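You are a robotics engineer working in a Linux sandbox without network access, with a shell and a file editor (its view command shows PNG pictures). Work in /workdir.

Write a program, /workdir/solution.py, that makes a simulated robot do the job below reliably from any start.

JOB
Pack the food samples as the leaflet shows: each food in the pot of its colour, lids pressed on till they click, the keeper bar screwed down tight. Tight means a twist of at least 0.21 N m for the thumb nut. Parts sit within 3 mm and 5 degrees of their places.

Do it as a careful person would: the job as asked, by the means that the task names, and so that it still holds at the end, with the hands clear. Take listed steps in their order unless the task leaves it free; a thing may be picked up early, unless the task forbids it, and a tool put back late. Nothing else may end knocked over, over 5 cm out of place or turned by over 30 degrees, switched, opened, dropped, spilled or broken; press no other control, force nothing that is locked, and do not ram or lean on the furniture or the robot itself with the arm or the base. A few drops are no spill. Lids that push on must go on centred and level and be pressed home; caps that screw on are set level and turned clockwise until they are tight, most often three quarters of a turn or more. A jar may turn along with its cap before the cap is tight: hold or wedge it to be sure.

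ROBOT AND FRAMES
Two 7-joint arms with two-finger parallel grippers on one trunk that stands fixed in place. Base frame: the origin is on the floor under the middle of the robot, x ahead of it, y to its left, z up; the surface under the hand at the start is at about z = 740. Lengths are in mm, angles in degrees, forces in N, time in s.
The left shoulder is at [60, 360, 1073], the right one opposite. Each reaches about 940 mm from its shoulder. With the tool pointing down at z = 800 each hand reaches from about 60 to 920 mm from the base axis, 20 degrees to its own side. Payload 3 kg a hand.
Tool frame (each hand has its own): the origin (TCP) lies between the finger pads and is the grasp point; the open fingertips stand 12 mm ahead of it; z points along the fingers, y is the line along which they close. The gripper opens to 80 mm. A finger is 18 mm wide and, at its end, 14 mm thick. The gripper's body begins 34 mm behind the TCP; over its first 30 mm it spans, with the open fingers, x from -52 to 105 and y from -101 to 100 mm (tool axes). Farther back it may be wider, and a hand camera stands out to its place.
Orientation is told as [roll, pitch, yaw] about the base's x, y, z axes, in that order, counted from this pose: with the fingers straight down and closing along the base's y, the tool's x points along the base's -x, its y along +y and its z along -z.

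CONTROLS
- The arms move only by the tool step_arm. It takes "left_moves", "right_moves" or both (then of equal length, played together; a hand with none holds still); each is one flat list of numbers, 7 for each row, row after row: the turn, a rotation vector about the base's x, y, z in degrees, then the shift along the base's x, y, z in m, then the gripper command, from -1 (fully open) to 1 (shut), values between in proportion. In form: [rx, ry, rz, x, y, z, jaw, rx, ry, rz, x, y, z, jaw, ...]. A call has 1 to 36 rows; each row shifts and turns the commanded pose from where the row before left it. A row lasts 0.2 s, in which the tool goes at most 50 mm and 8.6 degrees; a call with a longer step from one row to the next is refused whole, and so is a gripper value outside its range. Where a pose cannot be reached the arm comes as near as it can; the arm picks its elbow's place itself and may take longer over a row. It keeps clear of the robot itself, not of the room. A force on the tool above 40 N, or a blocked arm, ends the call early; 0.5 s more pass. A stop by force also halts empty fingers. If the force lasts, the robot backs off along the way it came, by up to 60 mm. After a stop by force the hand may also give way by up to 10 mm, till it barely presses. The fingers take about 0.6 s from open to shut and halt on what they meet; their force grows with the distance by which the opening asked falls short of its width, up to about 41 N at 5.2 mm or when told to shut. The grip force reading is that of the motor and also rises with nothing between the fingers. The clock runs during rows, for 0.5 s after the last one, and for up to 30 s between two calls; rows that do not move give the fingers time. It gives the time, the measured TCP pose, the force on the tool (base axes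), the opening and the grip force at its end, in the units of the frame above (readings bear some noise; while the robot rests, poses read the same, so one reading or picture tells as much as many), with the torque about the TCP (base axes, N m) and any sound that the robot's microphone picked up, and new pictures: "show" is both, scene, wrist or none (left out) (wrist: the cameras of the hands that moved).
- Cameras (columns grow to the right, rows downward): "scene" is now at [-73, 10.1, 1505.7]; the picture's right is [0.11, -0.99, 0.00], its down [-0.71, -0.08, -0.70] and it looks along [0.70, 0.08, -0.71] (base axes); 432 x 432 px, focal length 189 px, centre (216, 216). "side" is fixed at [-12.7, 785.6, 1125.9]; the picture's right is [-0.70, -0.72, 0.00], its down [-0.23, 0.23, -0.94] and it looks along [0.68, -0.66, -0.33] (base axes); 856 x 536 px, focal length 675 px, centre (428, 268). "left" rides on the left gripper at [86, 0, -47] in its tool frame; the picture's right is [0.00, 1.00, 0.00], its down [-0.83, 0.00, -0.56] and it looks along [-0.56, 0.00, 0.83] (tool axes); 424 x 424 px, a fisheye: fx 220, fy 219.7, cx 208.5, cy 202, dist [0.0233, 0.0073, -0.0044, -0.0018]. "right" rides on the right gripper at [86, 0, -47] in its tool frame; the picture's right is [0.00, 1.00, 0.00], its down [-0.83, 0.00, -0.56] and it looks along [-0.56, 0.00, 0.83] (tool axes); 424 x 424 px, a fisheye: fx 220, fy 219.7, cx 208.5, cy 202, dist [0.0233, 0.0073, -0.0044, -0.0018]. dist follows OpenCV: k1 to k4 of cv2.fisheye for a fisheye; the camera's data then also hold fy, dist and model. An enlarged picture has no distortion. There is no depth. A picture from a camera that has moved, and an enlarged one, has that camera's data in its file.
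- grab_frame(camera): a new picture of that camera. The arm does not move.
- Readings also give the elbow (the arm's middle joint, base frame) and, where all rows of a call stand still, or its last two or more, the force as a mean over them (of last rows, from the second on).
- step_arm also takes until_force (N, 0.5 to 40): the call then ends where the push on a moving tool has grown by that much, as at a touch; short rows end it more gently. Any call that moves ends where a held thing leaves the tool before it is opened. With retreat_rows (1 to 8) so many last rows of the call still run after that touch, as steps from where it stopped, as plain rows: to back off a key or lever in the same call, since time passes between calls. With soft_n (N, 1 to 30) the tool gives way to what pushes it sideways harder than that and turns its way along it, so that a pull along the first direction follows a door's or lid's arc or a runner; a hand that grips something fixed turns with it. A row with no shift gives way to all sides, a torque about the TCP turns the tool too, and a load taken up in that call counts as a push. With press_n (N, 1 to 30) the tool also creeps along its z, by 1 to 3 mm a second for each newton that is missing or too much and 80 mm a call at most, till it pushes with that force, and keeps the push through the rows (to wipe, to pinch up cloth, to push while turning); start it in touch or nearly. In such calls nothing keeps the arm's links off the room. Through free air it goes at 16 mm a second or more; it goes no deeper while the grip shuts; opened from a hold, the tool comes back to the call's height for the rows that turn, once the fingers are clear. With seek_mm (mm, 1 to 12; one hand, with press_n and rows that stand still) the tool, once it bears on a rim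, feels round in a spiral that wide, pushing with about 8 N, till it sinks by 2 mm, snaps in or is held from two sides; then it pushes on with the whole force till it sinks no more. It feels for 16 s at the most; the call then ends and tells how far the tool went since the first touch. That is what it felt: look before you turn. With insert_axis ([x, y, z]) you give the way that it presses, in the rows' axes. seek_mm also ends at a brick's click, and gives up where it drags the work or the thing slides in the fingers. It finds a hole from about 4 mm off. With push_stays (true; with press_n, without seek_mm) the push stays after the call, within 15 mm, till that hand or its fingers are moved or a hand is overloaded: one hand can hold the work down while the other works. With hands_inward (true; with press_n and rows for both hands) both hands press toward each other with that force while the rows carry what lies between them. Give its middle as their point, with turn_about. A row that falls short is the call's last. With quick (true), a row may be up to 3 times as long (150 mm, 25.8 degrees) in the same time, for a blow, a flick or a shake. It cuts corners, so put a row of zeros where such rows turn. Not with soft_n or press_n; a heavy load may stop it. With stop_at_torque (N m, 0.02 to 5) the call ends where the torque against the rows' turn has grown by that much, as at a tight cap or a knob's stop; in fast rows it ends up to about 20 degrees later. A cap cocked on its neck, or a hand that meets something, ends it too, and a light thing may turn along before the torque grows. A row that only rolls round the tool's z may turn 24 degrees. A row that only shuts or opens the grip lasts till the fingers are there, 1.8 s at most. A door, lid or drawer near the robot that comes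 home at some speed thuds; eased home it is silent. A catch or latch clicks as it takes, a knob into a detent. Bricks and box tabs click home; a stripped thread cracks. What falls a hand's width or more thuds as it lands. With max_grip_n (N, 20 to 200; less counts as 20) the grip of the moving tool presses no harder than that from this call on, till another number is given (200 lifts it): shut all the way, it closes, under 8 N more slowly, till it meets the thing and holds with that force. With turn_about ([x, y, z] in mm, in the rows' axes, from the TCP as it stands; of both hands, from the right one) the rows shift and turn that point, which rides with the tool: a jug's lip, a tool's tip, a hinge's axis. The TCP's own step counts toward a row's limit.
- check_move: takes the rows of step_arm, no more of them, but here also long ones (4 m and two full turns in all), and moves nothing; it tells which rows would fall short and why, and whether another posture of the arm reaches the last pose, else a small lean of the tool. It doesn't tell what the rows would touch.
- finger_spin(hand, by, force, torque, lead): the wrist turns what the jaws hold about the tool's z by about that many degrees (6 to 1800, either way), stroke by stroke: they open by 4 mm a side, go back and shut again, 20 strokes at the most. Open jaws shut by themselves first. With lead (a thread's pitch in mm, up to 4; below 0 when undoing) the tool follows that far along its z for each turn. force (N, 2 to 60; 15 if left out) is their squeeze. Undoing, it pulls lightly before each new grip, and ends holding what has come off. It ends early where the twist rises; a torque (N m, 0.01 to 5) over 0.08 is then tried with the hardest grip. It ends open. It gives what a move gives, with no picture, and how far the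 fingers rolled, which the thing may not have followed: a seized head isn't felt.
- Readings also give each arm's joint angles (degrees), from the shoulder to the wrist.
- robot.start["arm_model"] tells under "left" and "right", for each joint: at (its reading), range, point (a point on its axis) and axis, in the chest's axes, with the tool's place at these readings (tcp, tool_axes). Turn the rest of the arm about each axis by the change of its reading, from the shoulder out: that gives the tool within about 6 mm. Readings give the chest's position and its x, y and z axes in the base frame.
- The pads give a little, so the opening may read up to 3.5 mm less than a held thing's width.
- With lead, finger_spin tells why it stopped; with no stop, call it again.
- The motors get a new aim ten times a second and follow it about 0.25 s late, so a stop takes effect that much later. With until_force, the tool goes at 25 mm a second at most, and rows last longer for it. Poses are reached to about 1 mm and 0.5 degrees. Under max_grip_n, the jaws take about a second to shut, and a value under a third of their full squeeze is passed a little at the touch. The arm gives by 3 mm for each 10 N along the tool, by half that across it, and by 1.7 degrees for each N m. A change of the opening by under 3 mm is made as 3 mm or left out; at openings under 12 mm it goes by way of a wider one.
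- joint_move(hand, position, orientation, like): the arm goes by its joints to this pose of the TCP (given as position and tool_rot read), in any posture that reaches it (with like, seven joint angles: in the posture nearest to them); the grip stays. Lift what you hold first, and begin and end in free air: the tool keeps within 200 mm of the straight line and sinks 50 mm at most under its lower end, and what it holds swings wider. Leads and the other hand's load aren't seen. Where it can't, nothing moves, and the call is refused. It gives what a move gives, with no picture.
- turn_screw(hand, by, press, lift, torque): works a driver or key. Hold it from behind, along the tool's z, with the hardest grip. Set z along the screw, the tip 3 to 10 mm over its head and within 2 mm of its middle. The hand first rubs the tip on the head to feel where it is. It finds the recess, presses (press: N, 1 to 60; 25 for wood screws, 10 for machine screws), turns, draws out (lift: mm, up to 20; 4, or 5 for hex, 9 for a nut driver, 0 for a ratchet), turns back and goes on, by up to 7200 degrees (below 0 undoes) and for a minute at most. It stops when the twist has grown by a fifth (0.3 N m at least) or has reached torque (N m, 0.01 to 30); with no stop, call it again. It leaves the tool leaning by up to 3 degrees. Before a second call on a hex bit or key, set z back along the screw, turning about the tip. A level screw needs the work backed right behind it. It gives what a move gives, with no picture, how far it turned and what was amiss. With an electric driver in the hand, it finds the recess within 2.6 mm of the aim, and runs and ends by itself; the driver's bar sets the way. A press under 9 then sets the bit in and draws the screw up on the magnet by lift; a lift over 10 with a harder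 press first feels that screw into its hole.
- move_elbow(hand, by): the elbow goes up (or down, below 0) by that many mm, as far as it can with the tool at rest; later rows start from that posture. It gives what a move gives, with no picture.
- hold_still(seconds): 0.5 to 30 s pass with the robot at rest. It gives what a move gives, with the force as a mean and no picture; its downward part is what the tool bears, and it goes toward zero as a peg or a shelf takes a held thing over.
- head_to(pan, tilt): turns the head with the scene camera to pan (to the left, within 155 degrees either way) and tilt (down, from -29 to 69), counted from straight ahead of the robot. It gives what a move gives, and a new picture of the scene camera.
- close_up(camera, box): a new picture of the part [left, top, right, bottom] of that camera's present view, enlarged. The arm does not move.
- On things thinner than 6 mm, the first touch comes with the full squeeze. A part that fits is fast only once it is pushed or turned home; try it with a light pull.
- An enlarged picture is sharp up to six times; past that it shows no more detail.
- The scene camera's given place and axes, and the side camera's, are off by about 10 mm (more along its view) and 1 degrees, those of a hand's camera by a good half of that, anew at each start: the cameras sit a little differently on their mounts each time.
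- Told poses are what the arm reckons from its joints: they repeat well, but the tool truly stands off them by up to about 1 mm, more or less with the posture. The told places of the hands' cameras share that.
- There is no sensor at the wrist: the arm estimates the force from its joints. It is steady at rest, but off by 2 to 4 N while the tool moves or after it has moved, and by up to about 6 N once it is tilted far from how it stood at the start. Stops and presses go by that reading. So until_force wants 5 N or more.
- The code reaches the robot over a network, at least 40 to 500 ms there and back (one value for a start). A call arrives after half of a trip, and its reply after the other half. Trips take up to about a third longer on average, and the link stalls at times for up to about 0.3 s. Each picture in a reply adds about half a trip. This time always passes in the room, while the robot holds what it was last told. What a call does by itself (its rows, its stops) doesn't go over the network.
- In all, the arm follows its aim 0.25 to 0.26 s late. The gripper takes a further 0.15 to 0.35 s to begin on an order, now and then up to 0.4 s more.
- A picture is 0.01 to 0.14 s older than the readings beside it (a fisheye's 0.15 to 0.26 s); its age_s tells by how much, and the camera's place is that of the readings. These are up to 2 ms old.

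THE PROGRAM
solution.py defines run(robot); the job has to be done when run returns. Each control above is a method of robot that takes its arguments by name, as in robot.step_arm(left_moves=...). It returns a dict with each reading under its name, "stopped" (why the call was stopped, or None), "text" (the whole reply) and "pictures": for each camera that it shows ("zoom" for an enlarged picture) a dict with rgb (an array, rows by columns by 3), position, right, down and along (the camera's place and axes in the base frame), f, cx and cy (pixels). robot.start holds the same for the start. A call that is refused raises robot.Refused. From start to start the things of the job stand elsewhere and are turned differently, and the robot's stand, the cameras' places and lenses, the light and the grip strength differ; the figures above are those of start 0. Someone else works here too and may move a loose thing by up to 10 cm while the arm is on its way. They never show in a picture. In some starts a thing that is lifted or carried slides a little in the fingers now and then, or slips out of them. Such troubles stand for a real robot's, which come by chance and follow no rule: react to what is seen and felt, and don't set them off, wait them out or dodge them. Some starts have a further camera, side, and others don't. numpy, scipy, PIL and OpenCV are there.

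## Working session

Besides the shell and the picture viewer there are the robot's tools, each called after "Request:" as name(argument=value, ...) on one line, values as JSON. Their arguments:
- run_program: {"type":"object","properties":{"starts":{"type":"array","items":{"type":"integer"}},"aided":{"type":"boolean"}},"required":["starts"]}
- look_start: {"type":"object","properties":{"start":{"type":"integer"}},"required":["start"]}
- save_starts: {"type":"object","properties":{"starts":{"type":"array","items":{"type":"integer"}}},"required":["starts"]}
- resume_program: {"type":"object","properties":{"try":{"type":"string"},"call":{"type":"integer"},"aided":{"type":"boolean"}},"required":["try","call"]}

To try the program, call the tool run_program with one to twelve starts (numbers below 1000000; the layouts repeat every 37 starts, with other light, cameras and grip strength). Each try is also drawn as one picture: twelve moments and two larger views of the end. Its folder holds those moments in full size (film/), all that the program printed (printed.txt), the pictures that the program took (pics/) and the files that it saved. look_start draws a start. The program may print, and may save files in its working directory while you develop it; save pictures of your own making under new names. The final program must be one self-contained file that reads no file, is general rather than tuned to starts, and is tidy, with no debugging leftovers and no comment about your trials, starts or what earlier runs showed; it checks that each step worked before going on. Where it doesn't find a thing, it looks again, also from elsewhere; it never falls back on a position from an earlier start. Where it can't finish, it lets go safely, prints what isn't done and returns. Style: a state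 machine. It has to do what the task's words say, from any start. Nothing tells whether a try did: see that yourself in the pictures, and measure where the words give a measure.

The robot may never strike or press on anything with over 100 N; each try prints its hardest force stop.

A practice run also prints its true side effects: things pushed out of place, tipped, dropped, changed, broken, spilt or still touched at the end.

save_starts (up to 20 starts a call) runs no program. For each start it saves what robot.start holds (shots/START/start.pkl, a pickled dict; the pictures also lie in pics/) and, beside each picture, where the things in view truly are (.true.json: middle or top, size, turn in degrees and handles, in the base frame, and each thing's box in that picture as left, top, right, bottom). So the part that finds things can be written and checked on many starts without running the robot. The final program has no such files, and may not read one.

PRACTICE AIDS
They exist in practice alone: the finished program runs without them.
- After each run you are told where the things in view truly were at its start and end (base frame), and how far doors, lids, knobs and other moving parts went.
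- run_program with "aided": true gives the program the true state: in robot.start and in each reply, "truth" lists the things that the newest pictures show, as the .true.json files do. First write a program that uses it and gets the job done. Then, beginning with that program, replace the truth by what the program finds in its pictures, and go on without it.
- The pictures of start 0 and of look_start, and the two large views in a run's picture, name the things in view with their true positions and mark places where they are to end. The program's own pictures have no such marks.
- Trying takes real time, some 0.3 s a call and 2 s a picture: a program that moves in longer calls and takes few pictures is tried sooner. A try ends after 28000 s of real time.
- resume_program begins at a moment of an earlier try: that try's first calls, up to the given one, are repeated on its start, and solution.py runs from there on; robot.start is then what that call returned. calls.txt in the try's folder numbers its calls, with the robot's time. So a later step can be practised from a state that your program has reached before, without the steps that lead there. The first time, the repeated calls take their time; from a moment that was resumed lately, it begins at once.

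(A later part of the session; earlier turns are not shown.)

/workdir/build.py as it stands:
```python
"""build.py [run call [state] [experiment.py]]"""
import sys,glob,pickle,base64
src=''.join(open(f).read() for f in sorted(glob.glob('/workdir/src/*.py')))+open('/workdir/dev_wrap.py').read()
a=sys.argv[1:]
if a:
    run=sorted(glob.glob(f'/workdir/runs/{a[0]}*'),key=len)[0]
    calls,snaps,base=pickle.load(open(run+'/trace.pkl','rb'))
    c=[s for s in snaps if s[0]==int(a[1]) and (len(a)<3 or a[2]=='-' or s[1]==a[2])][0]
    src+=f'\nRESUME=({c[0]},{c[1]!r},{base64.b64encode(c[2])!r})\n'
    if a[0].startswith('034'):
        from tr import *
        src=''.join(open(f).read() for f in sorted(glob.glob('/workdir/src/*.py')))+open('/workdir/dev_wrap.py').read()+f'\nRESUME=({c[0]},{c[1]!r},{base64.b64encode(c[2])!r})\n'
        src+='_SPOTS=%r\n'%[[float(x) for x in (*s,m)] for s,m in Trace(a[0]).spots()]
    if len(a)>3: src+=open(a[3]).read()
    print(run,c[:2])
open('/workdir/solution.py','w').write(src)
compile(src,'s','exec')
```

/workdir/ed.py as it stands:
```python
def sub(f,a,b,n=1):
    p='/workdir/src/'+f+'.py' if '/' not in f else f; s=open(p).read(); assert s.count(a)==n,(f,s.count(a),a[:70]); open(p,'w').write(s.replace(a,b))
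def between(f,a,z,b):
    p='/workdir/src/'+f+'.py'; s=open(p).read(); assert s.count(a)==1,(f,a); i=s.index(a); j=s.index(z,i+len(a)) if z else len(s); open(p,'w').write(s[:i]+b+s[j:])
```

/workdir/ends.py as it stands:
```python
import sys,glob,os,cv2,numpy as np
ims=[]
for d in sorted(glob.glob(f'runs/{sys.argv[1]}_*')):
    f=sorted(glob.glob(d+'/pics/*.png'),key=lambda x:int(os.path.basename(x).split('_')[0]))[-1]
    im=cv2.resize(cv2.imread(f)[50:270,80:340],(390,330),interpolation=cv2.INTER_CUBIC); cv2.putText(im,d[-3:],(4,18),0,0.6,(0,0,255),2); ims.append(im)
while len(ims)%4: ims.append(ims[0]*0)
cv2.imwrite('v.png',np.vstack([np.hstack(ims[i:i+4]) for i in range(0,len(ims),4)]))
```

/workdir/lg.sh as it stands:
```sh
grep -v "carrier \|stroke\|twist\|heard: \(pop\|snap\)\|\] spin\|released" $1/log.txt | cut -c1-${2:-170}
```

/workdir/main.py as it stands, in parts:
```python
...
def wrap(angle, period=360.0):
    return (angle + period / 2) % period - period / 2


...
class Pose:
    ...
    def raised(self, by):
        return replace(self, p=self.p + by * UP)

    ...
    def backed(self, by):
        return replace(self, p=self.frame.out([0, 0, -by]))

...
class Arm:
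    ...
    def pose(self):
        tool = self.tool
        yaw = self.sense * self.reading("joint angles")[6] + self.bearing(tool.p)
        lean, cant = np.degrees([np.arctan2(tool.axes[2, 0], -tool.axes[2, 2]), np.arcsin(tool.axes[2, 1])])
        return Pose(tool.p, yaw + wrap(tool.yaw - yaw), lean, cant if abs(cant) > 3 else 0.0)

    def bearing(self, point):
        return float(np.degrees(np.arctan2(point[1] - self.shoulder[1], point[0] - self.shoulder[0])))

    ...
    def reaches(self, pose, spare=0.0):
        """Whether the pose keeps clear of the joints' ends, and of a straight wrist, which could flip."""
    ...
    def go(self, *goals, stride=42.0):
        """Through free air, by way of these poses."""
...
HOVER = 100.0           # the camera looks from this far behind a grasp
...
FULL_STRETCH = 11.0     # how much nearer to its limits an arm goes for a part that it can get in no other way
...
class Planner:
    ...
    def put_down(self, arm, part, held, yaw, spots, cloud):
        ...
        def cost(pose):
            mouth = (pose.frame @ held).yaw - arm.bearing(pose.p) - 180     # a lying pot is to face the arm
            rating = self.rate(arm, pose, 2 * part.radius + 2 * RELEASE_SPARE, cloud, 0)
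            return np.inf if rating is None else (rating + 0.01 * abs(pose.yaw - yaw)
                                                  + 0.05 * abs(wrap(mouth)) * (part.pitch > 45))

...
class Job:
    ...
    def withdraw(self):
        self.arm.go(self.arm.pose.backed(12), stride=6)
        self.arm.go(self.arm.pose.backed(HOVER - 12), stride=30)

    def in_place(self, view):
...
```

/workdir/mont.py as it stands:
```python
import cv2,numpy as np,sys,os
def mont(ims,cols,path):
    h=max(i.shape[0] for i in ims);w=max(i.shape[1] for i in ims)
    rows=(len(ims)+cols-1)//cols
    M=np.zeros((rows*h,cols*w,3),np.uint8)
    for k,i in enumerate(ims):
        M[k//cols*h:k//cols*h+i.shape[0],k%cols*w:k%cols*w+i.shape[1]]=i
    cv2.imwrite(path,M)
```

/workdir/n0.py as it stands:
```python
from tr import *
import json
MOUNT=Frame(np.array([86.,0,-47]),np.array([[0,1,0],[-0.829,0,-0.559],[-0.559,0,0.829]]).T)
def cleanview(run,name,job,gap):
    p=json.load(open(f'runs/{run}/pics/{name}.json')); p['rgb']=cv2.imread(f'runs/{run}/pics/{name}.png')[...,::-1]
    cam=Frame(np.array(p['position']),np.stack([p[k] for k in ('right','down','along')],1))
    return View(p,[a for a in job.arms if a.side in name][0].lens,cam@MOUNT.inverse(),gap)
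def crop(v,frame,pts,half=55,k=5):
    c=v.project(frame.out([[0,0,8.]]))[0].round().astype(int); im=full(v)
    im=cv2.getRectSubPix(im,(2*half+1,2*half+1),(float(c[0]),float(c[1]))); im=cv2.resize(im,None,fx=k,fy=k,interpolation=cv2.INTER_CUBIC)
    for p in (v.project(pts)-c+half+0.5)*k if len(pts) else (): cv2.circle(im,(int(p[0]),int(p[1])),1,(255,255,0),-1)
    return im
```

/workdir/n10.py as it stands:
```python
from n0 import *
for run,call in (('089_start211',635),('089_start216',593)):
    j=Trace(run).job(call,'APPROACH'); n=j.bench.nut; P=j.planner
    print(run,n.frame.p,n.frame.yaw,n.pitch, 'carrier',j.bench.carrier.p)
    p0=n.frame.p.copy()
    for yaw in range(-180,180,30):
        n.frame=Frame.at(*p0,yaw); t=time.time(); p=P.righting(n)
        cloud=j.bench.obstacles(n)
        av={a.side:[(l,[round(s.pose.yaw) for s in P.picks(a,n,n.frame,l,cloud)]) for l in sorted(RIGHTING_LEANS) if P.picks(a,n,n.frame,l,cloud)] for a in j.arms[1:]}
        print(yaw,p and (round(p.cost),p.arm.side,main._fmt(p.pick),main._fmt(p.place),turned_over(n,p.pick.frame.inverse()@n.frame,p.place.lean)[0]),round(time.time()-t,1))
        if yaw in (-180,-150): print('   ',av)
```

```bash
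cd /workdir; cat > e19.py <<'E'
from ed import *
sub('f_plan','''            mouth = (pose.frame @ held).yaw - arm.bearing(pose.p) - 180     # a lying pot is to face the arm
''','''            across = (pose.frame @ held).yaw - arm.bearing(pose.p) - 90     # so a lying part is easiest to right
''')
sub('f_plan','abs(wrap(mouth))','abs(wrap(across, 180))')
sub('g_job','''        self.arm.go(self.arm.pose.backed(12), stride=6)
        self.arm.go(self.arm.pose.backed(HOVER - 12), stride=30)
''','''        """Back along the fingers, or straight up where the arm cannot go that way."""
        arm = self.arm
        for by, stride in ((12, 6), (HOVER - 12, 30)):
            back = arm.pose.backed(by)
            arm.go(back if arm.reaches(back, FULL_STRETCH + 5) else arm.pose.raised(by), stride=stride)
''')
E
python3 e19.py; python3 build.py; python3 n10.py | head -4; python3 build.py 089_start211 635 APPROACH
```

```text
089_start211 [634.06 438.71 740.  ] -155.59168743306176 90 carrier [666.18 163.45 740.  ]
-180 (90, 'left', '<[634. 439. 760.] y0 l0>', '<[634. 438. 760.] y90 l0>', 90) 0.4
    {'left': [(-30, [-180, -90, 90]), (-27, [-180, -90, 90]), (-21, [-180, -90, 90]), (-12, [-180, -90, 0, 90]), (0, [-180, -90, 0, 90]), (12, [-180, -90, 0, 90]), (24, [-90, 0, 90]), (36, [-90, 0, 90]), (48, [-90, 90]), (54, [-90, 90]), (57, [90])]}
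-150 (90, 'left', '<[634. 439. 760.] y30 l0>', '<[634. 438. 760.] y90 l0>', 90) 0.3
/workdir/runs/089_start211 (635, 'APPROACH')
```

Request:
resume_program(try="089_start211", call=635)

```text
start 211: the program ran to its end; ended at 1431 s after 137 calls; force stops 0; side effects: none; picture: runs/090_start211/film.png
truly, at the start (base frame, mm): sample carrier middle [666.0, 164.0, 782.0], turned 88.0 degrees; white sample pot middle [821.0, 293.0, 762.0], turned 72.0 degrees; rice ball middle [574.0, -198.0, 756.0], turned -70.0 degrees; brown sample pot middle [806.0, 382.0, 762.0], turned 80.0 degrees; chicken bite middle [636.0, -119.0, 755.0], turned -56.0 degrees; orange sample pot middle [900.0, 606.0, 762.0], turned 137.0 degrees; carrot round middle [560.0, -54.0, 755.0], turned -84.0 degrees; yellow sample pot middle [804.0, 538.0, 762.0], turned 106.0 degrees; small corn round middle [567.0, -126.0, 754.0], turned -77.0 degrees; green sample pot middle [631.0, 654.0, 762.0], turned 169.0 degrees; chayote cube middle [629.0, -48.0, 755.0], turned -63.0 degrees; red sample pot middle [808.0, 166.0, 762.0], turned -86.0 degrees; watermelon cube middle [643.0, -191.0, 755.0], turned -49.0 degrees; keeper bar middle [790.0, -119.0, 757.0], turned -109.0 degrees; pot lid middle [536.0, 603.0, 747.0], turned -86.0 degrees; pot lid middle [574.0, 515.0, 747.0], turned 137.0 degrees
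truly, at the end (base frame, mm): sample carrier middle [663.0, 165.0, 782.0], turned 87.0 degrees; white sample pot middle [613.0, 86.0, 769.0], turned 100.0 degrees; rice ball middle [612.0, 85.0, 763.0], turned -74.0 degrees; brown sample pot middle [618.0, 166.0, 769.0], turned 73.0 degrees; chicken bite middle [618.0, 165.0, 762.0], turned -96.0 degrees; orange sample pot middle [622.0, 249.0, 769.0], turned 158.0 degrees; carrot round middle [622.0, 248.0, 762.0], turned -72.0 degrees; yellow sample pot middle [706.0, 81.0, 770.0], turned 88.0 degrees; small corn round middle [704.0, 83.0, 762.0], turned -82.0 degrees; green sample pot middle [710.0, 162.0, 770.0], turned 146.0 degrees; chayote cube middle [706.0, 163.0, 762.0], turned -96.0 degrees; red sample pot middle [714.0, 243.0, 770.0], turned -88.0 degrees; watermelon cube middle [713.0, 244.0, 763.0], turned -3.0 degrees; keeper bar middle [663.0, 164.0, 801.0], turned -93.0 degrees; pot lid middle [705.0, 81.0, 790.0], turned -135.0 degrees; pot lid middle [709.0, 162.0, 790.0], turned 140.0 degrees
the thumb nut is tight at 0.38 N m
```

```bash
cd /workdir; sh lg.sh runs/090_start211 160 | grep "plan \|hop\|down\|inspect\|: " | head -30; python3 build.py 089_start216 593 APPROACH
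```

```text
   [635] plan thumb nut 90 left 90.17 <[634. 439. 760.] y24 l0> <[634. 438. 760.] y84 l0> [634. 438. 740.]
   [636] << move_elbow None left hand out of reach, approached as far as the arm can: row 1
   [647] << move_elbow None left hand out of reach, approached as far as the arm can: row 1
   [651] set down -0.10 [-0.4  0.4  1.5]
   [657] << move_elbow None left hand out of reach, approached as far as the arm can: row 1
   [660] << move_elbow None left hand out of reach, approached as far as the arm can: row 1
   [663] << move_elbow None left hand out of reach, approached as far as the arm can: row 1
   [665] plan thumb nut 90 left 46.30 <[633. 435. 762.] y-96 l48> <[634. 442. 759.] y-96 l-21> [634. 438. 740.]
   [666] << move_elbow None left hand out of reach, approached as far as the arm can: row 1
   [677] << move_elbow None left hand out of reach, approached as far as the arm can: row 1
   [681] set down -0.86 [-0.3  1.7  4.9]
   [686] plan thumb nut 0 left 1.35 <[634. 439. 759.] y-49 l0> <[666. 163. 825.] y-42 l0> None
   [687] << move_elbow None left hand out of reach, approached as far as the arm can: row 1
   [698] << move_elbow None left hand out of reach, approached as far as the arm can: row 1
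   [703] hop [0. 0. 0.] -4.20 [-0.4  -0.01] [2.5 2.  2.9]
   [705] << step_arm stopped in row 4 (left hand): the force on the tool changed by as much as was asked; the commanded pose now lies on the row's line, as far 
   [705] down 0.50 [0.5 0.1 1.3]
   [768] << move_elbow None left hand out of reach, approached as far as the arm can: row 1
   [770] inspect lid 0.67 1.5 lid 0.72 1.2 lid 0.55 0.9 lid 0.72 0.8 lid 0.55 0.6 lid 0.58 0.4 bar 0.83 0.6 nut 0.94 0.9
   [771] << move_elbow None left hand out of reach, approached as far as the arm can: row 1
/workdir/runs/089_start216 (593, 'APPROACH')
```

Request:
resume_program(try="089_start216", call=593)

```text
start 216: the program ran to its end; ended at 1679 s after 165 calls; force stops 0; side effects: none; picture: runs/091_start216/film.png
truly, at the start (base frame, mm): sample carrier middle [673.0, 170.0, 782.0], turned -178.0 degrees; white sample pot middle [661.0, 552.0, 762.0], turned 20.0 degrees; rice ball middle [525.0, -179.0, 756.0], turned -77.0 degrees; brown sample pot middle [448.0, 514.0, 762.0], turned 106.0 degrees; chicken bite middle [596.0, -108.0, 755.0], turned -63.0 degrees; orange sample pot middle [848.0, 377.0, 762.0], turned -98.0 degrees; carrot round middle [528.0, -34.0, 755.0], turned -91.0 degrees; yellow sample pot middle [812.0, 481.0, 762.0], turned -136.0 degrees; small corn round middle [526.0, -106.0, 754.0], turned -84.0 degrees; green sample pot middle [578.0, 504.0, 762.0], turned -149.0 degrees; chayote cube middle [598.0, -36.0, 755.0], turned -70.0 degrees; red sample pot middle [574.0, 329.0, 762.0], turned -72.0 degrees; watermelon cube middle [595.0, -180.0, 755.0], turned -56.0 degrees; keeper bar middle [722.0, -91.0, 757.0], turned -99.0 degrees; pot lid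 middle [468.0, 213.0, 747.0], turned -122.0 degrees; pot lid middle [813.0, 591.0, 747.0], turned -15.0 degrees
truly, at the end (base frame, mm): sample carrier middle [672.0, 172.0, 782.0], turned -178.0 degrees; white sample pot middle [756.0, 130.0, 770.0], turned 22.0 degrees; rice ball middle [755.0, 130.0, 764.0], turned -97.0 degrees; brown sample pot middle [675.0, 126.0, 770.0], turned 38.0 degrees; chicken bite middle [675.0, 126.0, 763.0], turned -1.0 degrees; orange sample pot middle [593.0, 124.0, 770.0], turned -104.0 degrees; carrot round middle [594.0, 124.0, 762.0], turned -85.0 degrees; yellow sample pot middle [753.0, 220.0, 769.0], turned -157.0 degrees; small corn round middle [752.0, 221.0, 761.0], turned -81.0 degrees; green sample pot middle [672.0, 218.0, 769.0], turned -92.0 degrees; chayote cube middle [670.0, 219.0, 762.0], turned -88.0 degrees; red sample pot middle [589.0, 215.0, 769.0], turned -81.0 degrees; watermelon cube middle [589.0, 214.0, 762.0], turned -88.0 degrees; keeper bar middle [672.0, 172.0, 801.0], turned -179.0 degrees; pot lid middle [675.0, 127.0, 790.0], turned -110.0 degrees; pot lid middle [753.0, 220.0, 790.0], turned -21.0 degrees
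the thumb nut is tight at 0.35 N m
```

```bash
cd /workdir; cat nuts.py; cat final.py; python3 final.py; cp solution.py final_v4.py; cp -r src src_v13; python3 -m pyflakes solution.py 2>/dev/null; grep -n "note(\|open(\|pickle" solution.py; wc solution.py; awk 'length>120' solution.py; sh lg.sh runs/091_start216 160 | grep "plan \|hop\|inspect"
```

```text
import sys,glob,os,cv2,json,numpy as np
from mont import mont
ims=[]
for r in sys.argv[1:]:
  for d in sorted(glob.glob(f'runs/{r}_*')):
    fs=sorted(glob.glob(d+'/pics/*.png'),key=lambda x:int(os.path.basename(x).split('_')[0]))
    f=next(f for f in fs[::-1] if json.load(open(f[:-3]+'json')).get('position',[0,0,0])[2]<890)
    im=cv2.resize(cv2.imread(f)[225:345,150:270],(240,240),interpolation=cv2.INTER_CUBIC); cv2.putText(im,d[5:8]+' '+d[-3:],(4,18),0,0.6,(0,0,255),2); ims.append(im)
mont(ims,6,'v.png')
import glob,re,ast,collections
src=''.join(open(f).read() for f in sorted(glob.glob('/workdir/src/*.py')))
src=re.sub(r'\n *if lost:\n *note\(.*','',src)
src=re.sub(r'\n *note\(.*','',src)
assert 'note(' not in src
open('/workdir/solution.py','w').write(src)
tree=ast.parse(src)
words=collections.Counter(re.findall(r'\w+',src))
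for node in ast.walk(tree):
    if isinstance(node,(ast.FunctionDef,ast.ClassDef)) and words[node.name]<2 and not node.name.startswith('__') and not words[node.name.upper()]: print('unused def',node.name)
    if isinstance(node,ast.FunctionDef):
        st={n.id for n in ast.walk(node) if isinstance(n,ast.Name) and isinstance(n.ctx,ast.Store)}|{a.arg for a in node.args.args}
        ld={n.id for n in ast.walk(node) if isinstance(n,ast.Name) and isinstance(n.ctx,ast.Load)}
        for v in st-ld-{'_','self'}: print('unused var',node.name,v)
    if isinstance(node,ast.Attribute) and isinstance(node.ctx,ast.Store) and not any(isinstance(n,ast.Attribute) and n.attr==node.attr and isinstance(n.ctx,ast.Load) for n in ast.walk(tree)): print('unused attr',node.attr)
for node in tree.body:
    if isinstance(node,(ast.Assign,)):
        for n in ast.walk(node.targets[0]):
            if isinstance(n,ast.Name) and words[n.id]<2: print('unused const',n.id)
    if isinstance(node,(ast.Import,ast.ImportFrom)):
        for a in node.names:
            if words[a.asname or a.name]<2: print('unused import',a.name)
for i,l in enumerate(src.splitlines(),1):
    if len(l)>120: print('long',i,len(l),l.strip()[:60])
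print(len(src.splitlines()),'lines')
2222 lines
  2222  13225 111472 solution.py
   [593] plan thumb nut 90 left 90.10 <[538. 406. 760.] y16 l0> <[538. 406. 760.] y-74 l0> [538. 406. 740.]
   [618] plan thumb nut 90 left 46.23 <[537. 411. 762.] y105 l48> <[537. 402. 759.] y75 l-21> [538. 406. 740.]
   [637] plan thumb nut 0 left 0.95 <[537. 407. 759.] y8 l0> <[674. 169. 825.] y-17 l0> None
   [655] hop [0. 0. 0.] -4.70 [-0.04 -0.45] [ 1.1 -0.4  0.8]
   [757] inspect lid 0.57 1.7 lid 0.52 0.8 lid 0.62 0.4 lid 0.64 0.5 lid 0.83 0.6 lid 0.77 1.5 bar 0.82 0.9 nut 0.89 1.3
```

Request:
run_program(starts=[218,219,220,221,222,223,224,225,226,227,228,229])

```text
start 218: the program ran to its end; ended at 1250 s after 610 calls; force stops 0; side effects: none; picture: runs/092_start218/film.png
truly, at the start (base frame, mm): sample carrier middle [527.0, 73.0, 782.0], turned -87.0 degrees; white sample pot middle [628.0, 342.0, 762.0], turned -101.0 degrees; rice ball middle [385.0, -294.0, 756.0], turned -74.0 degrees; brown sample pot middle [545.0, 258.0, 762.0], turned -112.0 degrees; chicken bite middle [452.0, -220.0, 755.0], turned -60.0 degrees; orange sample pot middle [772.0, 392.0, 762.0], turned -17.0 degrees; carrot round middle [380.0, -150.0, 755.0], turned -88.0 degrees; yellow sample pot middle [662.0, 268.0, 762.0], turned 12.0 degrees; small corn round middle [382.0, -222.0, 754.0], turned -81.0 degrees; green sample pot middle [492.0, 512.0, 762.0], turned 172.0 degrees; chayote cube middle [450.0, -148.0, 755.0], turned -67.0 degrees; red sample pot middle [530.0, 385.0, 762.0], turned 144.0 degrees; watermelon cube middle [455.0, -291.0, 755.0], turned -53.0 degrees; keeper bar middle [592.0, -209.0, 757.0], turned -68.0 degrees; pot lid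 middle [578.0, 473.0, 747.0], turned -14.0 degrees; pot lid middle [366.0, 20.0, 747.0], turned 47.0 degrees
truly, at the end (base frame, mm): sample carrier middle [527.0, 73.0, 782.0], turned -87.0 degrees; white sample pot middle [567.0, 158.0, 770.0], turned -55.0 degrees; rice ball middle [563.0, 157.0, 763.0], turned -97.0 degrees; brown sample pot middle [573.0, 75.0, 770.0], turned -112.0 degrees; chicken bite middle [571.0, 76.0, 763.0], turned -89.0 degrees; orange sample pot middle [577.0, -6.0, 770.0], turned -25.0 degrees; carrot round middle [578.0, -5.0, 762.0], turned -84.0 degrees; yellow sample pot middle [477.0, 153.0, 769.0], turned 15.0 degrees; small corn round middle [477.0, 153.0, 761.0], turned -67.0 degrees; green sample pot middle [482.0, 71.0, 769.0], turned 16.0 degrees; chayote cube middle [479.0, 70.0, 762.0], turned -87.0 degrees; red sample pot middle [487.0, -10.0, 769.0], turned 147.0 degrees; watermelon cube middle [487.0, -10.0, 762.0], turned -87.0 degrees; keeper bar middle [527.0, 74.0, 801.0], turned -87.0 degrees; pot lid middle [477.0, 153.0, 789.0], turned -26.0 degrees; pot lid middle [577.0, -6.0, 790.0], turned 40.0 degrees
the thumb nut is tight at 0.45 N m

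start 219: the program ran to its end; ended at 1332 s after 668 calls; force stops 0; side effects: none; picture: runs/092_start219/film.png
truly, at the start (base frame, mm): sample carrier middle [665.0, 167.0, 782.0], turned 75.0 degrees; white sample pot middle [707.0, 539.0, 762.0], turned -70.0 degrees; rice ball middle [504.0, -221.0, 756.0], turned -88.0 degrees; brown sample pot middle [843.0, 432.0, 762.0], turned -44.0 degrees; chicken bite middle [588.0, -165.0, 755.0], turned -74.0 degrees; orange sample pot middle [847.0, 629.0, 762.0], turned -176.0 degrees; carrot round middle [534.0, -80.0, 755.0], turned -102.0 degrees; yellow sample pot middle [691.0, 401.0, 762.0], turned 61.0 degrees; small corn round middle [519.0, -150.0, 754.0], turned -95.0 degrees; green sample pot middle [464.0, 557.0, 762.0], turned -25.0 degrees; chayote cube middle [603.0, -94.0, 755.0], turned -81.0 degrees; red sample pot middle [599.0, 682.0, 762.0], turned 154.0 degrees; watermelon cube middle [573.0, -235.0, 755.0], turned -67.0 degrees; keeper bar middle [755.0, -133.0, 757.0], turned -76.0 degrees; pot lid middle [461.0, 465.0, 747.0], turned -29.0 degrees; pot lid middle [489.0, 249.0, 747.0], turned -76.0 degrees
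truly, at the end (base frame, mm): sample carrier middle [664.0, 167.0, 782.0], turned 75.0 degrees; white sample pot middle [598.0, 100.0, 769.0], turned -71.0 degrees; rice ball middle [597.0, 100.0, 763.0], turned -84.0 degrees; brown sample pot middle [619.0, 180.0, 770.0], turned -46.0 degrees; chicken bite middle [617.0, 180.0, 763.0], turned -110.0 degrees; orange sample pot middle [642.0, 258.0, 769.0], turned 153.0 degrees; carrot round middle [643.0, 258.0, 762.0], turned -97.0 degrees; yellow sample pot middle [686.0, 77.0, 769.0], turned 16.0 degrees; small corn round middle [684.0, 77.0, 761.0], turned -90.0 degrees; green sample pot middle [708.0, 154.0, 769.0], turned -35.0 degrees; chayote cube middle [708.0, 155.0, 762.0], turned -105.0 degrees; red sample pot middle [729.0, 234.0, 770.0], turned 154.0 degrees; watermelon cube middle [728.0, 232.0, 763.0], turned -103.0 degrees; keeper bar middle [663.0, 166.0, 801.0], turned -105.0 degrees; pot lid middle [728.0, 234.0, 790.0], turned -29.0 degrees; pot lid middle [642.0, 258.0, 790.0], turned -76.0 degrees
approach: the rice is not where it was
approach: the rice is not where it was
the thumb nut is tight at 0.48 N m

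start 220: the program ran to its end; ended at 1216 s after 640 calls; force stops 0; side effects: none; picture: runs/092_start220/film.png
truly, at the start (base frame, mm): sample carrier middle [731.0, 81.0, 782.0], turned -86.0 degrees; white sample pot middle [685.0, 373.0, 762.0], turned 15.0 degrees; rice ball middle [615.0, -276.0, 756.0], turned -81.0 degrees; brown sample pot middle [755.0, 274.0, 762.0], turned -83.0 degrees; chicken bite middle [690.0, -210.0, 755.0], turned -67.0 degrees; orange sample pot middle [800.0, 472.0, 762.0], turned 175.0 degrees; carrot round middle [627.0, -132.0, 755.0], turned -95.0 degrees; yellow sample pot middle [672.0, 276.0, 762.0], turned 97.0 degrees; small corn round middle [621.0, -204.0, 754.0], turned -88.0 degrees; green sample pot middle [892.0, 441.0, 762.0], turned 76.0 degrees; chayote cube middle [697.0, -138.0, 755.0], turned -74.0 degrees; red sample pot middle [796.0, 384.0, 762.0], turned -151.0 degrees; watermelon cube middle [684.0, -282.0, 755.0], turned -60.0 degrees; keeper bar middle [850.0, -238.0, 757.0], turned -90.0 degrees; pot lid middle [556.0, 473.0, 747.0], turned -1.0 degrees; pot lid middle [599.0, 587.0, 747.0], turned 147.0 degrees
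truly, at the end (base frame, mm): sample carrier middle [730.0, 78.0, 782.0], turned -86.0 degrees; white sample pot middle [770.0, 163.0, 769.0], turned 50.0 degrees; rice ball middle [772.0, 163.0, 763.0], turned -51.0 degrees; brown sample pot middle [776.0, 81.0, 769.0], turned -80.0 degrees; chicken bite middle [773.0, 80.0, 762.0], turned -84.0 degrees; orange sample pot middle [782.0, 0.0, 770.0], turned 180.0 degrees; carrot round middle [783.0, 0.0, 762.0], turned -85.0 degrees; yellow sample pot middle [679.0, 156.0, 769.0], turned 100.0 degrees; small corn round middle [679.0, 156.0, 761.0], turned -69.0 degrees; green sample pot middle [684.0, 74.0, 770.0], turned -75.0 degrees; chayote cube middle [684.0, 73.0, 762.0], turned -80.0 degrees; red sample pot middle [691.0, -8.0, 769.0], turned -148.0 degrees; watermelon cube middle [692.0, -7.0, 762.0], turned -86.0 degrees; keeper bar middle [731.0, 77.0, 801.0], turned -86.0 degrees; pot lid middle [692.0, -8.0, 790.0], turned -8.0 degrees; pot lid middle [680.0, 156.0, 790.0], turned 136.0 degrees
the thumb nut is tight at 0.38 N m

start 221: the program ran to its end; ended at 1258 s after 609 calls; force stops 0; side effects: none; picture: runs/092_start221/film.png
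truly, at the start (base frame, mm): sample carrier middle [565.0, 164.0, 782.0], turned -93.0 degrees; white sample pot middle [706.0, 484.0, 762.0], turned 31.0 degrees; rice ball middle [480.0, -219.0, 756.0], turned -68.0 degrees; brown sample pot middle [421.0, 471.0, 762.0], turned 76.0 degrees; chicken bite middle [539.0, -138.0, 755.0], turned -54.0 degrees; orange sample pot middle [831.0, 606.0, 762.0], turned -71.0 degrees; carrot round middle [459.0, -77.0, 755.0], turned -82.0 degrees; yellow sample pot middle [717.0, 368.0, 762.0], turned 43.0 degrees; small corn round middle [469.0, -148.0, 754.0], turned -75.0 degrees; green sample pot middle [523.0, 489.0, 762.0], turned 152.0 degrees; chayote cube middle [528.0, -66.0, 755.0], turned -61.0 degrees; red sample pot middle [794.0, 508.0, 762.0], turned 154.0 degrees; watermelon cube middle [549.0, -209.0, 755.0], turned -47.0 degrees; keeper bar middle [718.0, -122.0, 757.0], turned -95.0 degrees; pot lid middle [668.0, 590.0, 747.0], turned 105.0 degrees; pot lid middle [610.0, 400.0, 747.0], turned 5.0 degrees
truly, at the end (base frame, mm): sample carrier middle [564.0, 162.0, 782.0], turned -94.0 degrees; white sample pot middle [616.0, 240.0, 770.0], turned 42.0 degrees; rice ball middle [616.0, 239.0, 764.0], turned -74.0 degrees; brown sample pot middle [611.0, 159.0, 770.0], turned 67.0 degrees; chicken bite middle [610.0, 157.0, 763.0], turned -98.0 degrees; orange sample pot middle [604.0, 76.0, 770.0], turned -95.0 degrees; carrot round middle [605.0, 76.0, 762.0], turned -85.0 degrees; yellow sample pot middle [524.0, 247.0, 769.0], turned 23.0 degrees; small corn round middle [524.0, 247.0, 761.0], turned -74.0 degrees; green sample pot middle [519.0, 164.0, 769.0], turned 138.0 degrees;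 chayote cube middle [518.0, 164.0, 762.0], turned -93.0 degrees; red sample pot middle [513.0, 82.0, 769.0], turned 165.0 degrees; watermelon cube middle [513.0, 82.0, 762.0], turned -3.0 degrees; keeper bar middle [565.0, 161.0, 801.0], turned -94.0 degrees; pot lid middle [519.0, 164.0, 789.0], turned 67.0 degrees; pot lid middle [615.0, 240.0, 790.0], turned 16.0 degrees
grasp: the brown pot is not where it was
the thumb nut is tight at 0.39 N m

start 222: the program ran to its end; ended at 1234 s after 606 calls; force stops 0; side effects: none; picture: runs/092_start222/film.png
truly, at the start (base frame, mm): sample carrier middle [675.0, 7.0, 782.0], turned -89.0 degrees; white sample pot middle [735.0, 320.0, 762.0], turned -91.0 degrees; rice ball middle [517.0, -347.0, 756.0], turned -81.0 degrees; brown sample pot middle [652.0, 252.0, 762.0], turned -66.0 degrees; chicken bite middle [593.0, -281.0, 755.0], turned -67.0 degrees; orange sample pot middle [766.0, 449.0, 762.0], turned -122.0 degrees; carrot round middle [529.0, -203.0, 755.0], turned -95.0 degrees; yellow sample pot middle [750.0, 193.0, 762.0], turned 139.0 degrees; small corn round middle [523.0, -275.0, 754.0], turned -88.0 degrees; green sample pot middle [563.0, 434.0, 762.0], turned -75.0 degrees; chayote cube middle [598.0, -209.0, 755.0], turned -74.0 degrees; red sample pot middle [672.0, 393.0, 762.0], turned -73.0 degrees; watermelon cube middle [587.0, -352.0, 755.0], turned -60.0 degrees; keeper bar middle [714.0, -291.0, 757.0], turned -79.0 degrees; pot lid middle [467.0, 489.0, 747.0], turned 43.0 degrees; pot lid middle [533.0, 349.0, 747.0], turned -71.0 degrees
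truly, at the end (base frame, mm): sample carrier middle [673.0, 6.0, 782.0], turned -89.0 degrees; white sample pot middle [717.0, 88.0, 770.0], turned -78.0 degrees; rice ball middle [717.0, 87.0, 764.0], turned -52.0 degrees; brown sample pot middle [718.0, 6.0, 769.0], turned -73.0 degrees; chicken bite middle [716.0, 4.0, 762.0], turned -91.0 degrees; orange sample pot middle [719.0, -75.0, 769.0], turned -121.0 degrees; carrot round middle [717.0, -75.0, 762.0], turned -93.0 degrees; yellow sample pot middle [626.0, 87.0, 770.0], turned 140.0 degrees; small corn round middle [622.0, 88.0, 762.0], turned -72.0 degrees; green sample pot middle [627.0, 7.0, 770.0], turned 125.0 degrees; chayote cube middle [626.0, 10.0, 762.0], turned 0.0 degrees; red sample pot middle [628.0, -78.0, 769.0], turned -73.0 degrees; watermelon cube middle [628.0, -76.0, 762.0], turned -89.0 degrees; keeper bar middle [673.0, 5.0, 801.0], turned -90.0 degrees; pot lid middle [626.0, 87.0, 790.0], turned 28.0 degrees; pot lid middle [628.0, 7.0, 790.0], turned -91.0 degrees
grasp: the white pot is not where it was
the thumb nut is tight at 0.49 N m

start 223: the program ran to its end; ended at 1353 s after 733 calls; force stops 0; side effects: none; picture: runs/092_start223/film.png
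truly, at the start (base frame, mm): sample carrier middle [771.0, 69.0, 782.0], turned -92.0 degrees; white sample pot middle [792.0, 422.0, 762.0], turned 133.0 degrees; rice ball middle [592.0, -320.0, 756.0], turned -72.0 degrees; brown sample pot middle [574.0, 200.0, 762.0], turned -14.0 degrees; chicken bite middle [657.0, -243.0, 755.0], turned -58.0 degrees; orange sample pot middle [904.0, 464.0, 762.0], turned -111.0 degrees; carrot round middle [582.0, -176.0, 755.0], turned -86.0 degrees; yellow sample pot middle [915.0, 281.0, 762.0], turned 106.0 degrees; small corn round middle [587.0, -248.0, 754.0], turned -79.0 degrees; green sample pot middle [676.0, 496.0, 762.0], turned 120.0 degrees; chayote cube middle [652.0, -171.0, 755.0], turned -65.0 degrees; red sample pot middle [619.0, 12.0, 762.0], turned -145.0 degrees; watermelon cube middle [662.0, -315.0, 755.0], turned -51.0 degrees; keeper bar middle [816.0, -201.0, 757.0], turned -105.0 degrees; pot lid middle [635.0, 289.0, 747.0], turned -109.0 degrees; pot lid middle [732.0, 265.0, 747.0], turned -163.0 degrees
truly, at the end (base frame, mm): sample carrier middle [771.0, 68.0, 782.0], turned -92.0 degrees; white sample pot middle [820.0, 148.0, 769.0], turned 161.0 degrees; rice ball middle [819.0, 148.0, 763.0], turned -84.0 degrees; brown sample pot middle [817.0, 66.0, 769.0], turned -22.0 degrees; chicken bite middle [820.0, 64.0, 762.0], turned -1.0 degrees; orange sample pot middle [813.0, -16.0, 769.0], turned -120.0 degrees; carrot round middle [809.0, -14.0, 762.0], turned -104.0 degrees; yellow sample pot middle [730.0, 152.0, 769.0], turned 78.0 degrees; small corn round middle [728.0, 152.0, 762.0], turned -78.0 degrees; green sample pot middle [725.0, 70.0, 770.0], turned 95.0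 degrees; chayote cube middle [726.0, 71.0, 762.0], turned -4.0 degrees; red sample pot middle [722.0, -12.0, 769.0], turned -140.0 degrees; watermelon cube middle [722.0, -11.0, 762.0], turned -94.0 degrees; keeper bar middle [772.0, 68.0, 801.0], turned -93.0 degrees; pot lid middle [820.0, 149.0, 789.0], turned -81.0 degrees; pot lid middle [813.0, -16.0, 790.0], turned -167.0 degrees
grasp: the right hand has lost what it held
the thumb nut is tight at 0.39 N m

start 224: the program ran to its end; ended at 1508 s after 704 calls; force stops 0; side effects: none; picture: runs/092_start224/film.png
truly, at the start (base frame, mm): sample carrier middle [624.0, 102.0, 782.0], turned -91.0 degrees; white sample pot middle [731.0, 303.0, 762.0], turned 9.0 degrees; rice ball middle [512.0, -239.0, 756.0], turned -80.0 degrees; brown sample pot middle [650.0, 273.0, 762.0], turned -86.0 degrees; chicken bite middle [587.0, -172.0, 755.0], turned -66.0 degrees; orange sample pot middle [915.0, 421.0, 762.0], turned 87.0 degrees; carrot round middle [523.0, -95.0, 755.0], turned -94.0 degrees; yellow sample pot middle [703.0, 460.0, 762.0], turned -14.0 degrees; small corn round middle [518.0, -167.0, 754.0], turned -87.0 degrees; green sample pot middle [670.0, 604.0, 762.0], turned -176.0 degrees; chayote cube middle [593.0, -100.0, 755.0], turned -73.0 degrees; red sample pot middle [730.0, 380.0, 762.0], turned -96.0 degrees; watermelon cube middle [582.0, -244.0, 755.0], turned -59.0 degrees; keeper bar middle [719.0, -154.0, 757.0], turned -84.0 degrees; pot lid middle [480.0, 496.0, 747.0], turned -111.0 degrees; pot lid middle [466.0, 328.0, 747.0], turned -88.0 degrees
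truly, at the end (base frame, mm): sample carrier middle [623.0, 102.0, 782.0], turned -91.0 degrees; white sample pot middle [670.0, 183.0, 769.0], turned -28.0 degrees; rice ball middle [667.0, 182.0, 763.0], turned -95.0 degrees; brown sample pot middle [669.0, 100.0, 770.0], turned -47.0 degrees; chicken bite middle [669.0, 100.0, 763.0], turned -91.0 degrees; orange sample pot middle [667.0, 18.0, 770.0], turned 64.0 degrees; carrot round middle [666.0, 17.0, 762.0], turned -97.0 degrees; yellow sample pot middle [580.0, 185.0, 769.0], turned -13.0 degrees; small corn round middle [581.0, 184.0, 761.0], turned -72.0 degrees; green sample pot middle [577.0, 102.0, 769.0], turned 21.0 degrees; chayote cube middle [577.0, 101.0, 762.0], turned -92.0 degrees; red sample pot middle [576.0, 20.0, 769.0], turned -82.0 degrees; watermelon cube middle [577.0, 20.0, 762.0], turned -92.0 degrees; keeper bar middle [623.0, 101.0, 801.0], turned -92.0 degrees; pot lid middle [580.0, 185.0, 789.0], turned -127.0 degrees; pot lid middle [670.0, 183.0, 790.0], turned -62.0 degrees
grasp: the green pot is not where it was
carry: the left hand has lost what it held
the thumb nut is tight at 0.39 N m

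start 225: the program ran to its end; ended at 1262 s after 684 calls; force stops 0; side effects: none; picture: runs/092_start225/film.png
truly, at the start (base frame, mm): sample carrier middle [703.0, 127.0, 782.0], turned -85.0 degrees; white sample pot middle [895.0, 534.0, 762.0], turned -75.0 degrees; rice ball middle [571.0, -280.0, 756.0], turned -77.0 degrees; brown sample pot middle [607.0, 519.0, 762.0], turned 85.0 degrees; chicken bite middle [642.0, -209.0, 755.0], turned -63.0 degrees; orange sample pot middle [757.0, 573.0, 762.0], turned 118.0 degrees; carrot round middle [573.0, -136.0, 755.0], turned -91.0 degrees; yellow sample pot middle [732.0, 352.0, 762.0], turned -87.0 degrees; small corn round middle [572.0, -208.0, 754.0], turned -84.0 degrees; green sample pot middle [940.0, 427.0, 762.0], turned 139.0 degrees; chayote cube middle [643.0, -137.0, 755.0], turned -70.0 degrees; red sample pot middle [743.0, 436.0, 762.0], turned 39.0 degrees; watermelon cube middle [641.0, -281.0, 755.0], turned -56.0 degrees; keeper bar middle [827.0, -145.0, 757.0], turned -81.0 degrees; pot lid middle [524.0, 598.0, 747.0], turned -149.0 degrees; pot lid middle [503.0, 432.0, 747.0], turned -161.0 degrees
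truly, at the end (base frame, mm): sample carrier middle [704.0, 127.0, 782.0], turned -85.0 degrees; white sample pot middle [742.0, 212.0, 769.0], turned -54.0 degrees; rice ball middle [741.0, 212.0, 763.0], turned -47.0 degrees; brown sample pot middle [749.0, 131.0, 769.0], turned 87.0 degrees; chicken bite middle [750.0, 131.0, 762.0], turned -20.0 degrees; orange sample pot middle [757.0, 50.0, 769.0], turned 119.0 degrees; carrot round middle [758.0, 49.0, 762.0], turned -90.0 degrees; yellow sample pot middle [652.0, 204.0, 770.0], turned -82.0 degrees; small corn round middle [652.0, 204.0, 762.0], turned -85.0 degrees; green sample pot middle [658.0, 123.0, 770.0], turned 160.0 degrees; chayote cube middle [657.0, 123.0, 762.0], turned -86.0 degrees; red sample pot middle [666.0, 41.0, 770.0], turned 34.0 degrees; watermelon cube middle [667.0, 42.0, 763.0], turned -85.0 degrees; keeper bar middle [705.0, 127.0, 801.0], turned -85.0 degrees; pot lid middle [652.0, 204.0, 790.0], turned -159.0 degrees; pot lid middle [658.0, 123.0, 790.0], turned 169.0 degrees
the thumb nut is tight at 0.36 N m

start 226: the program ran to its end; ended at 1471 s after 652 calls; force stops 0; side effects: none; picture: runs/092_start226/film.png
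truly, at the start (base frame, mm): sample carrier middle [664.0, -43.0, 782.0], turned -89.0 degrees; white sample pot middle [779.0, 412.0, 762.0], turned -158.0 degrees; rice ball middle [531.0, -413.0, 756.0], turned -74.0 degrees; brown sample pot middle [705.0, 218.0, 762.0], turned -54.0 degrees; chicken bite middle [598.0, -339.0, 755.0], turned -60.0 degrees; orange sample pot middle [619.0, 238.0, 762.0], turned 178.0 degrees; carrot round middle [526.0, -269.0, 755.0], turned -88.0 degrees; yellow sample pot middle [546.0, 159.0, 762.0], turned -23.0 degrees; small corn round middle [529.0, -341.0, 754.0], turned -81.0 degrees; green sample pot middle [628.0, 318.0, 762.0], turned -10.0 degrees; chayote cube middle [596.0, -267.0, 755.0], turned -67.0 degrees; red sample pot middle [881.0, 235.0, 762.0], turned 70.0 degrees; watermelon cube middle [601.0, -411.0, 755.0], turned -53.0 degrees; keeper bar middle [702.0, -312.0, 757.0], turned -85.0 degrees; pot lid middle [430.0, 431.0, 747.0], turned -50.0 degrees; pot lid middle [674.0, 497.0, 747.0], turned 114.0 degrees
truly, at the end (base frame, mm): sample carrier middle [665.0, -43.0, 782.0], turned -89.0 degrees; white sample pot middle [709.0, 39.0, 769.0], turned -126.0 degrees; rice ball middle [712.0, 38.0, 763.0], turned -73.0 degrees; brown sample pot middle [711.0, -43.0, 769.0], turned -58.0 degrees; chicken bite middle [711.0, -43.0, 762.0], turned -93.0 degrees; orange sample pot middle [711.0, -125.0, 769.0], turned -166.0 degrees; carrot round middle [712.0, -126.0, 762.0], turned -93.0 degrees; yellow sample pot middle [619.0, 39.0, 770.0], turned -37.0 degrees; small corn round middle [620.0, 39.0, 762.0], turned -72.0 degrees; green sample pot middle [618.0, -43.0, 770.0], turned -169.0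 degrees; chayote cube middle [617.0, -44.0, 762.0], turned -89.0 degrees; red sample pot middle [620.0, -127.0, 770.0], turned 121.0 degrees; watermelon cube middle [620.0, -126.0, 763.0], turned -89.0 degrees; keeper bar middle [665.0, -43.0, 801.0], turned -90.0 degrees; pot lid middle [619.0, -43.0, 790.0], turned -76.0 degrees; pot lid middle [619.0, 39.0, 790.0], turned 99.0 degrees
grasp: the yellow pot is not where it was
the thumb nut is tight at 0.31 N m

start 227: the program ran to its end; ended at 1380 s after 627 calls; force stops 0; side effects: none; picture: runs/092_start227/film.png
truly, at the start (base frame, mm): sample carrier middle [733.0, 21.0, 782.0], turned 0.0 degrees; white sample pot middle [728.0, 259.0, 762.0], turned -21.0 degrees; rice ball middle [535.0, -298.0, 756.0], turned -86.0 degrees; brown sample pot middle [814.0, 390.0, 762.0], turned -160.0 degrees; chicken bite middle [617.0, -240.0, 755.0], turned -72.0 degrees; orange sample pot middle [759.0, 559.0, 762.0], turned -67.0 degrees; carrot round middle [562.0, -156.0, 755.0], turned -100.0 degrees; yellow sample pot middle [827.0, 238.0, 762.0], turned -169.0 degrees; small corn round middle [549.0, -227.0, 754.0], turned -93.0 degrees; green sample pot middle [866.0, 506.0, 762.0], turned 30.0 degrees; chayote cube middle [630.0, -169.0, 755.0], turned -79.0 degrees; red sample pot middle [641.0, 264.0, 762.0], turned -88.0 degrees; watermelon cube middle [604.0, -310.0, 755.0], turned -65.0 degrees; keeper bar middle [771.0, -221.0, 757.0], turned -108.0 degrees; pot lid middle [660.0, 347.0, 747.0], turned -22.0 degrees; pot lid middle [511.0, 417.0, 747.0], turned -79.0 degrees
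truly, at the end (base frame, mm): sample carrier middle [733.0, 21.0, 782.0], turned 0.0 degrees; white sample pot middle [651.0, 67.0, 770.0], turned -29.0 degrees; rice ball middle [651.0, 67.0, 764.0], turned -85.0 degrees; brown sample pot middle [733.0, 67.0, 770.0], turned -90.0 degrees; chicken bite middle [732.0, 66.0, 763.0], turned 20.0 degrees; orange sample pot middle [815.0, 67.0, 770.0], turned -68.0 degrees; carrot round middle [813.0, 66.0, 762.0], turned -98.0 degrees; yellow sample pot middle [650.0, -24.0, 769.0], turned -176.0 degrees; small corn round middle [650.0, -26.0, 761.0], turned -84.0 degrees; green sample pot middle [733.0, -23.0, 769.0], turned 80.0 degrees; chayote cube middle [735.0, -19.0, 762.0], turned -99.0 degrees; red sample pot middle [816.0, -23.0, 769.0], turned -87.0 degrees; watermelon cube middle [814.0, -22.0, 762.0], turned -89.0 degrees; keeper bar middle [733.0, 22.0, 801.0], turned 179.0 degrees; pot lid middle [651.0, 67.0, 790.0], turned -24.0 degrees; pot lid middle [733.0, -23.0, 789.0], turned -80.0 degrees
the thumb nut is tight at 0.39 N m

start 228: the program ran to its end; ended at 1524 s after 634 calls; force stops 0; side effects: none; picture: runs/092_start228/film.png
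truly, at the start (base frame, mm): sample carrier middle [577.0, 44.0, 782.0], turned 90.0 degrees; white sample pot middle [733.0, 417.0, 762.0], turned -14.0 degrees; rice ball middle [470.0, -339.0, 756.0], turned -81.0 degrees; brown sample pot middle [627.0, 234.0, 762.0], turned 135.0 degrees; chicken bite middle [546.0, -273.0, 755.0], turned -67.0 degrees; orange sample pot middle [416.0, 368.0, 762.0], turned 137.0 degrees; carrot round middle [482.0, -195.0, 755.0], turned -95.0 degrees; yellow sample pot middle [764.0, 256.0, 762.0], turned 102.0 degrees; small corn round middle [476.0, -267.0, 754.0], turned -88.0 degrees; green sample pot middle [674.0, 335.0, 762.0], turned -3.0 degrees; chayote cube middle [552.0, -201.0, 755.0], turned -74.0 degrees; red sample pot middle [581.0, 322.0, 762.0], turned 55.0 degrees; watermelon cube middle [540.0, -344.0, 755.0], turned -60.0 degrees; keeper bar middle [662.0, -256.0, 757.0], turned -94.0 degrees; pot lid middle [465.0, 537.0, 747.0], turned 8.0 degrees; pot lid middle [408.0, 154.0, 747.0], turned -4.0 degrees
truly, at the end (base frame, mm): sample carrier middle [577.0, 45.0, 782.0], turned 90.0 degrees; white sample pot middle [532.0, -36.0, 770.0], turned -20.0 degrees; rice ball middle [531.0, -35.0, 764.0], turned -72.0 degrees; brown sample pot middle [532.0, 45.0, 769.0], turned 4.0 degrees; chicken bite middle [531.0, 45.0, 762.0], turned -92.0 degrees; orange sample pot middle [532.0, 127.0, 769.0], turned 136.0 degrees; carrot round middle [532.0, 128.0, 762.0], turned -97.0 degrees; yellow sample pot middle [623.0, -37.0, 770.0], turned 104.0 degrees; small corn round middle [620.0, -38.0, 762.0], turned -68.0 degrees; green sample pot middle [623.0, 44.0, 770.0], turned -23.0 degrees; chayote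 cube middle [622.0, 48.0, 762.0], turned -90.0 degrees; red sample pot middle [624.0, 126.0, 769.0], turned 56.0 degrees; watermelon cube middle [623.0, 126.0, 762.0], turned -91.0 degrees; keeper bar middle [577.0, 45.0, 801.0], turned -91.0 degrees; pot lid middle [622.0, -37.0, 790.0], turned -5.0 degrees; pot lid middle [532.0, -36.0, 790.0], turned -4.0 degrees
approach: the rice is not where it was
grasp: the lid is not where it was
the thumb nut is tight at 0.45 N m

start 229: the program ran to its end; ended at 1401 s after 629 calls; force stops 0; side effects: none; picture: runs/092_start229/film.png
truly, at the start (base frame, mm): sample carrier middle [594.0, 112.0, 782.0], turned -98.0 degrees; white sample pot middle [806.0, 472.0, 762.0], turned 102.0 degrees; rice ball middle [429.0, -262.0, 756.0], turned -82.0 degrees; brown sample pot middle [637.0, 300.0, 762.0], turned 177.0 degrees; chicken bite middle [506.0, -198.0, 755.0], turned -68.0 degrees; orange sample pot middle [798.0, 356.0, 762.0], turned -160.0 degrees; carrot round middle [444.0, -119.0, 755.0], turned -96.0 degrees; yellow sample pot middle [485.0, 352.0, 762.0], turned 53.0 degrees; small corn round middle [436.0, -190.0, 754.0], turned -89.0 degrees; green sample pot middle [476.0, 456.0, 762.0], turned 108.0 degrees; chayote cube middle [513.0, -126.0, 755.0], turned -75.0 degrees; red sample pot middle [757.0, 565.0, 762.0], turned -69.0 degrees; watermelon cube middle [498.0, -269.0, 755.0], turned -61.0 degrees; keeper bar middle [639.0, -202.0, 757.0], turned -96.0 degrees; pot lid middle [475.0, 576.0, 747.0], turned -166.0 degrees; pot lid middle [424.0, 99.0, 747.0], turned -136.0 degrees
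truly, at the end (base frame, mm): sample carrier middle [594.0, 112.0, 782.0], turned -98.0 degrees; white sample pot middle [650.0, 187.0, 769.0], turned 111.0 degrees; rice ball middle [648.0, 187.0, 763.0], turned -89.0 degrees; brown sample pot middle [640.0, 106.0, 769.0], turned 177.0 degrees; chicken bite middle [639.0, 106.0, 762.0], turned -104.0 degrees; orange sample pot middle [628.0, 25.0, 769.0], turned -157.0 degrees; carrot round middle [627.0, 25.0, 762.0], turned -99.0 degrees; yellow sample pot middle [561.0, 201.0, 769.0], turned 27.0 degrees; small corn round middle [559.0, 201.0, 761.0], turned -93.0 degrees; green sample pot middle [549.0, 119.0, 770.0], turned 105.0 degrees; chayote cube middle [548.0, 119.0, 762.0], turned -8.0 degrees; red sample pot middle [538.0, 36.0, 769.0], turned -89.0 degrees; watermelon cube middle [537.0, 38.0, 762.0], turned -95.0 degrees; keeper bar middle [595.0, 113.0, 801.0], turned -98.0 degrees; pot lid middle [562.0, 201.0, 790.0], turned 139.0 degrees; pot lid middle [628.0, 25.0, 789.0], turned -134.0 degrees
the thumb nut is tight at 0.42 N m
```

```bash
cd /workdir; python3 nuts.py 092; cp v.png v2.png; python3 ends.py 092; cmp solution.py final_v4.py && echo same
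```

```text
same
```

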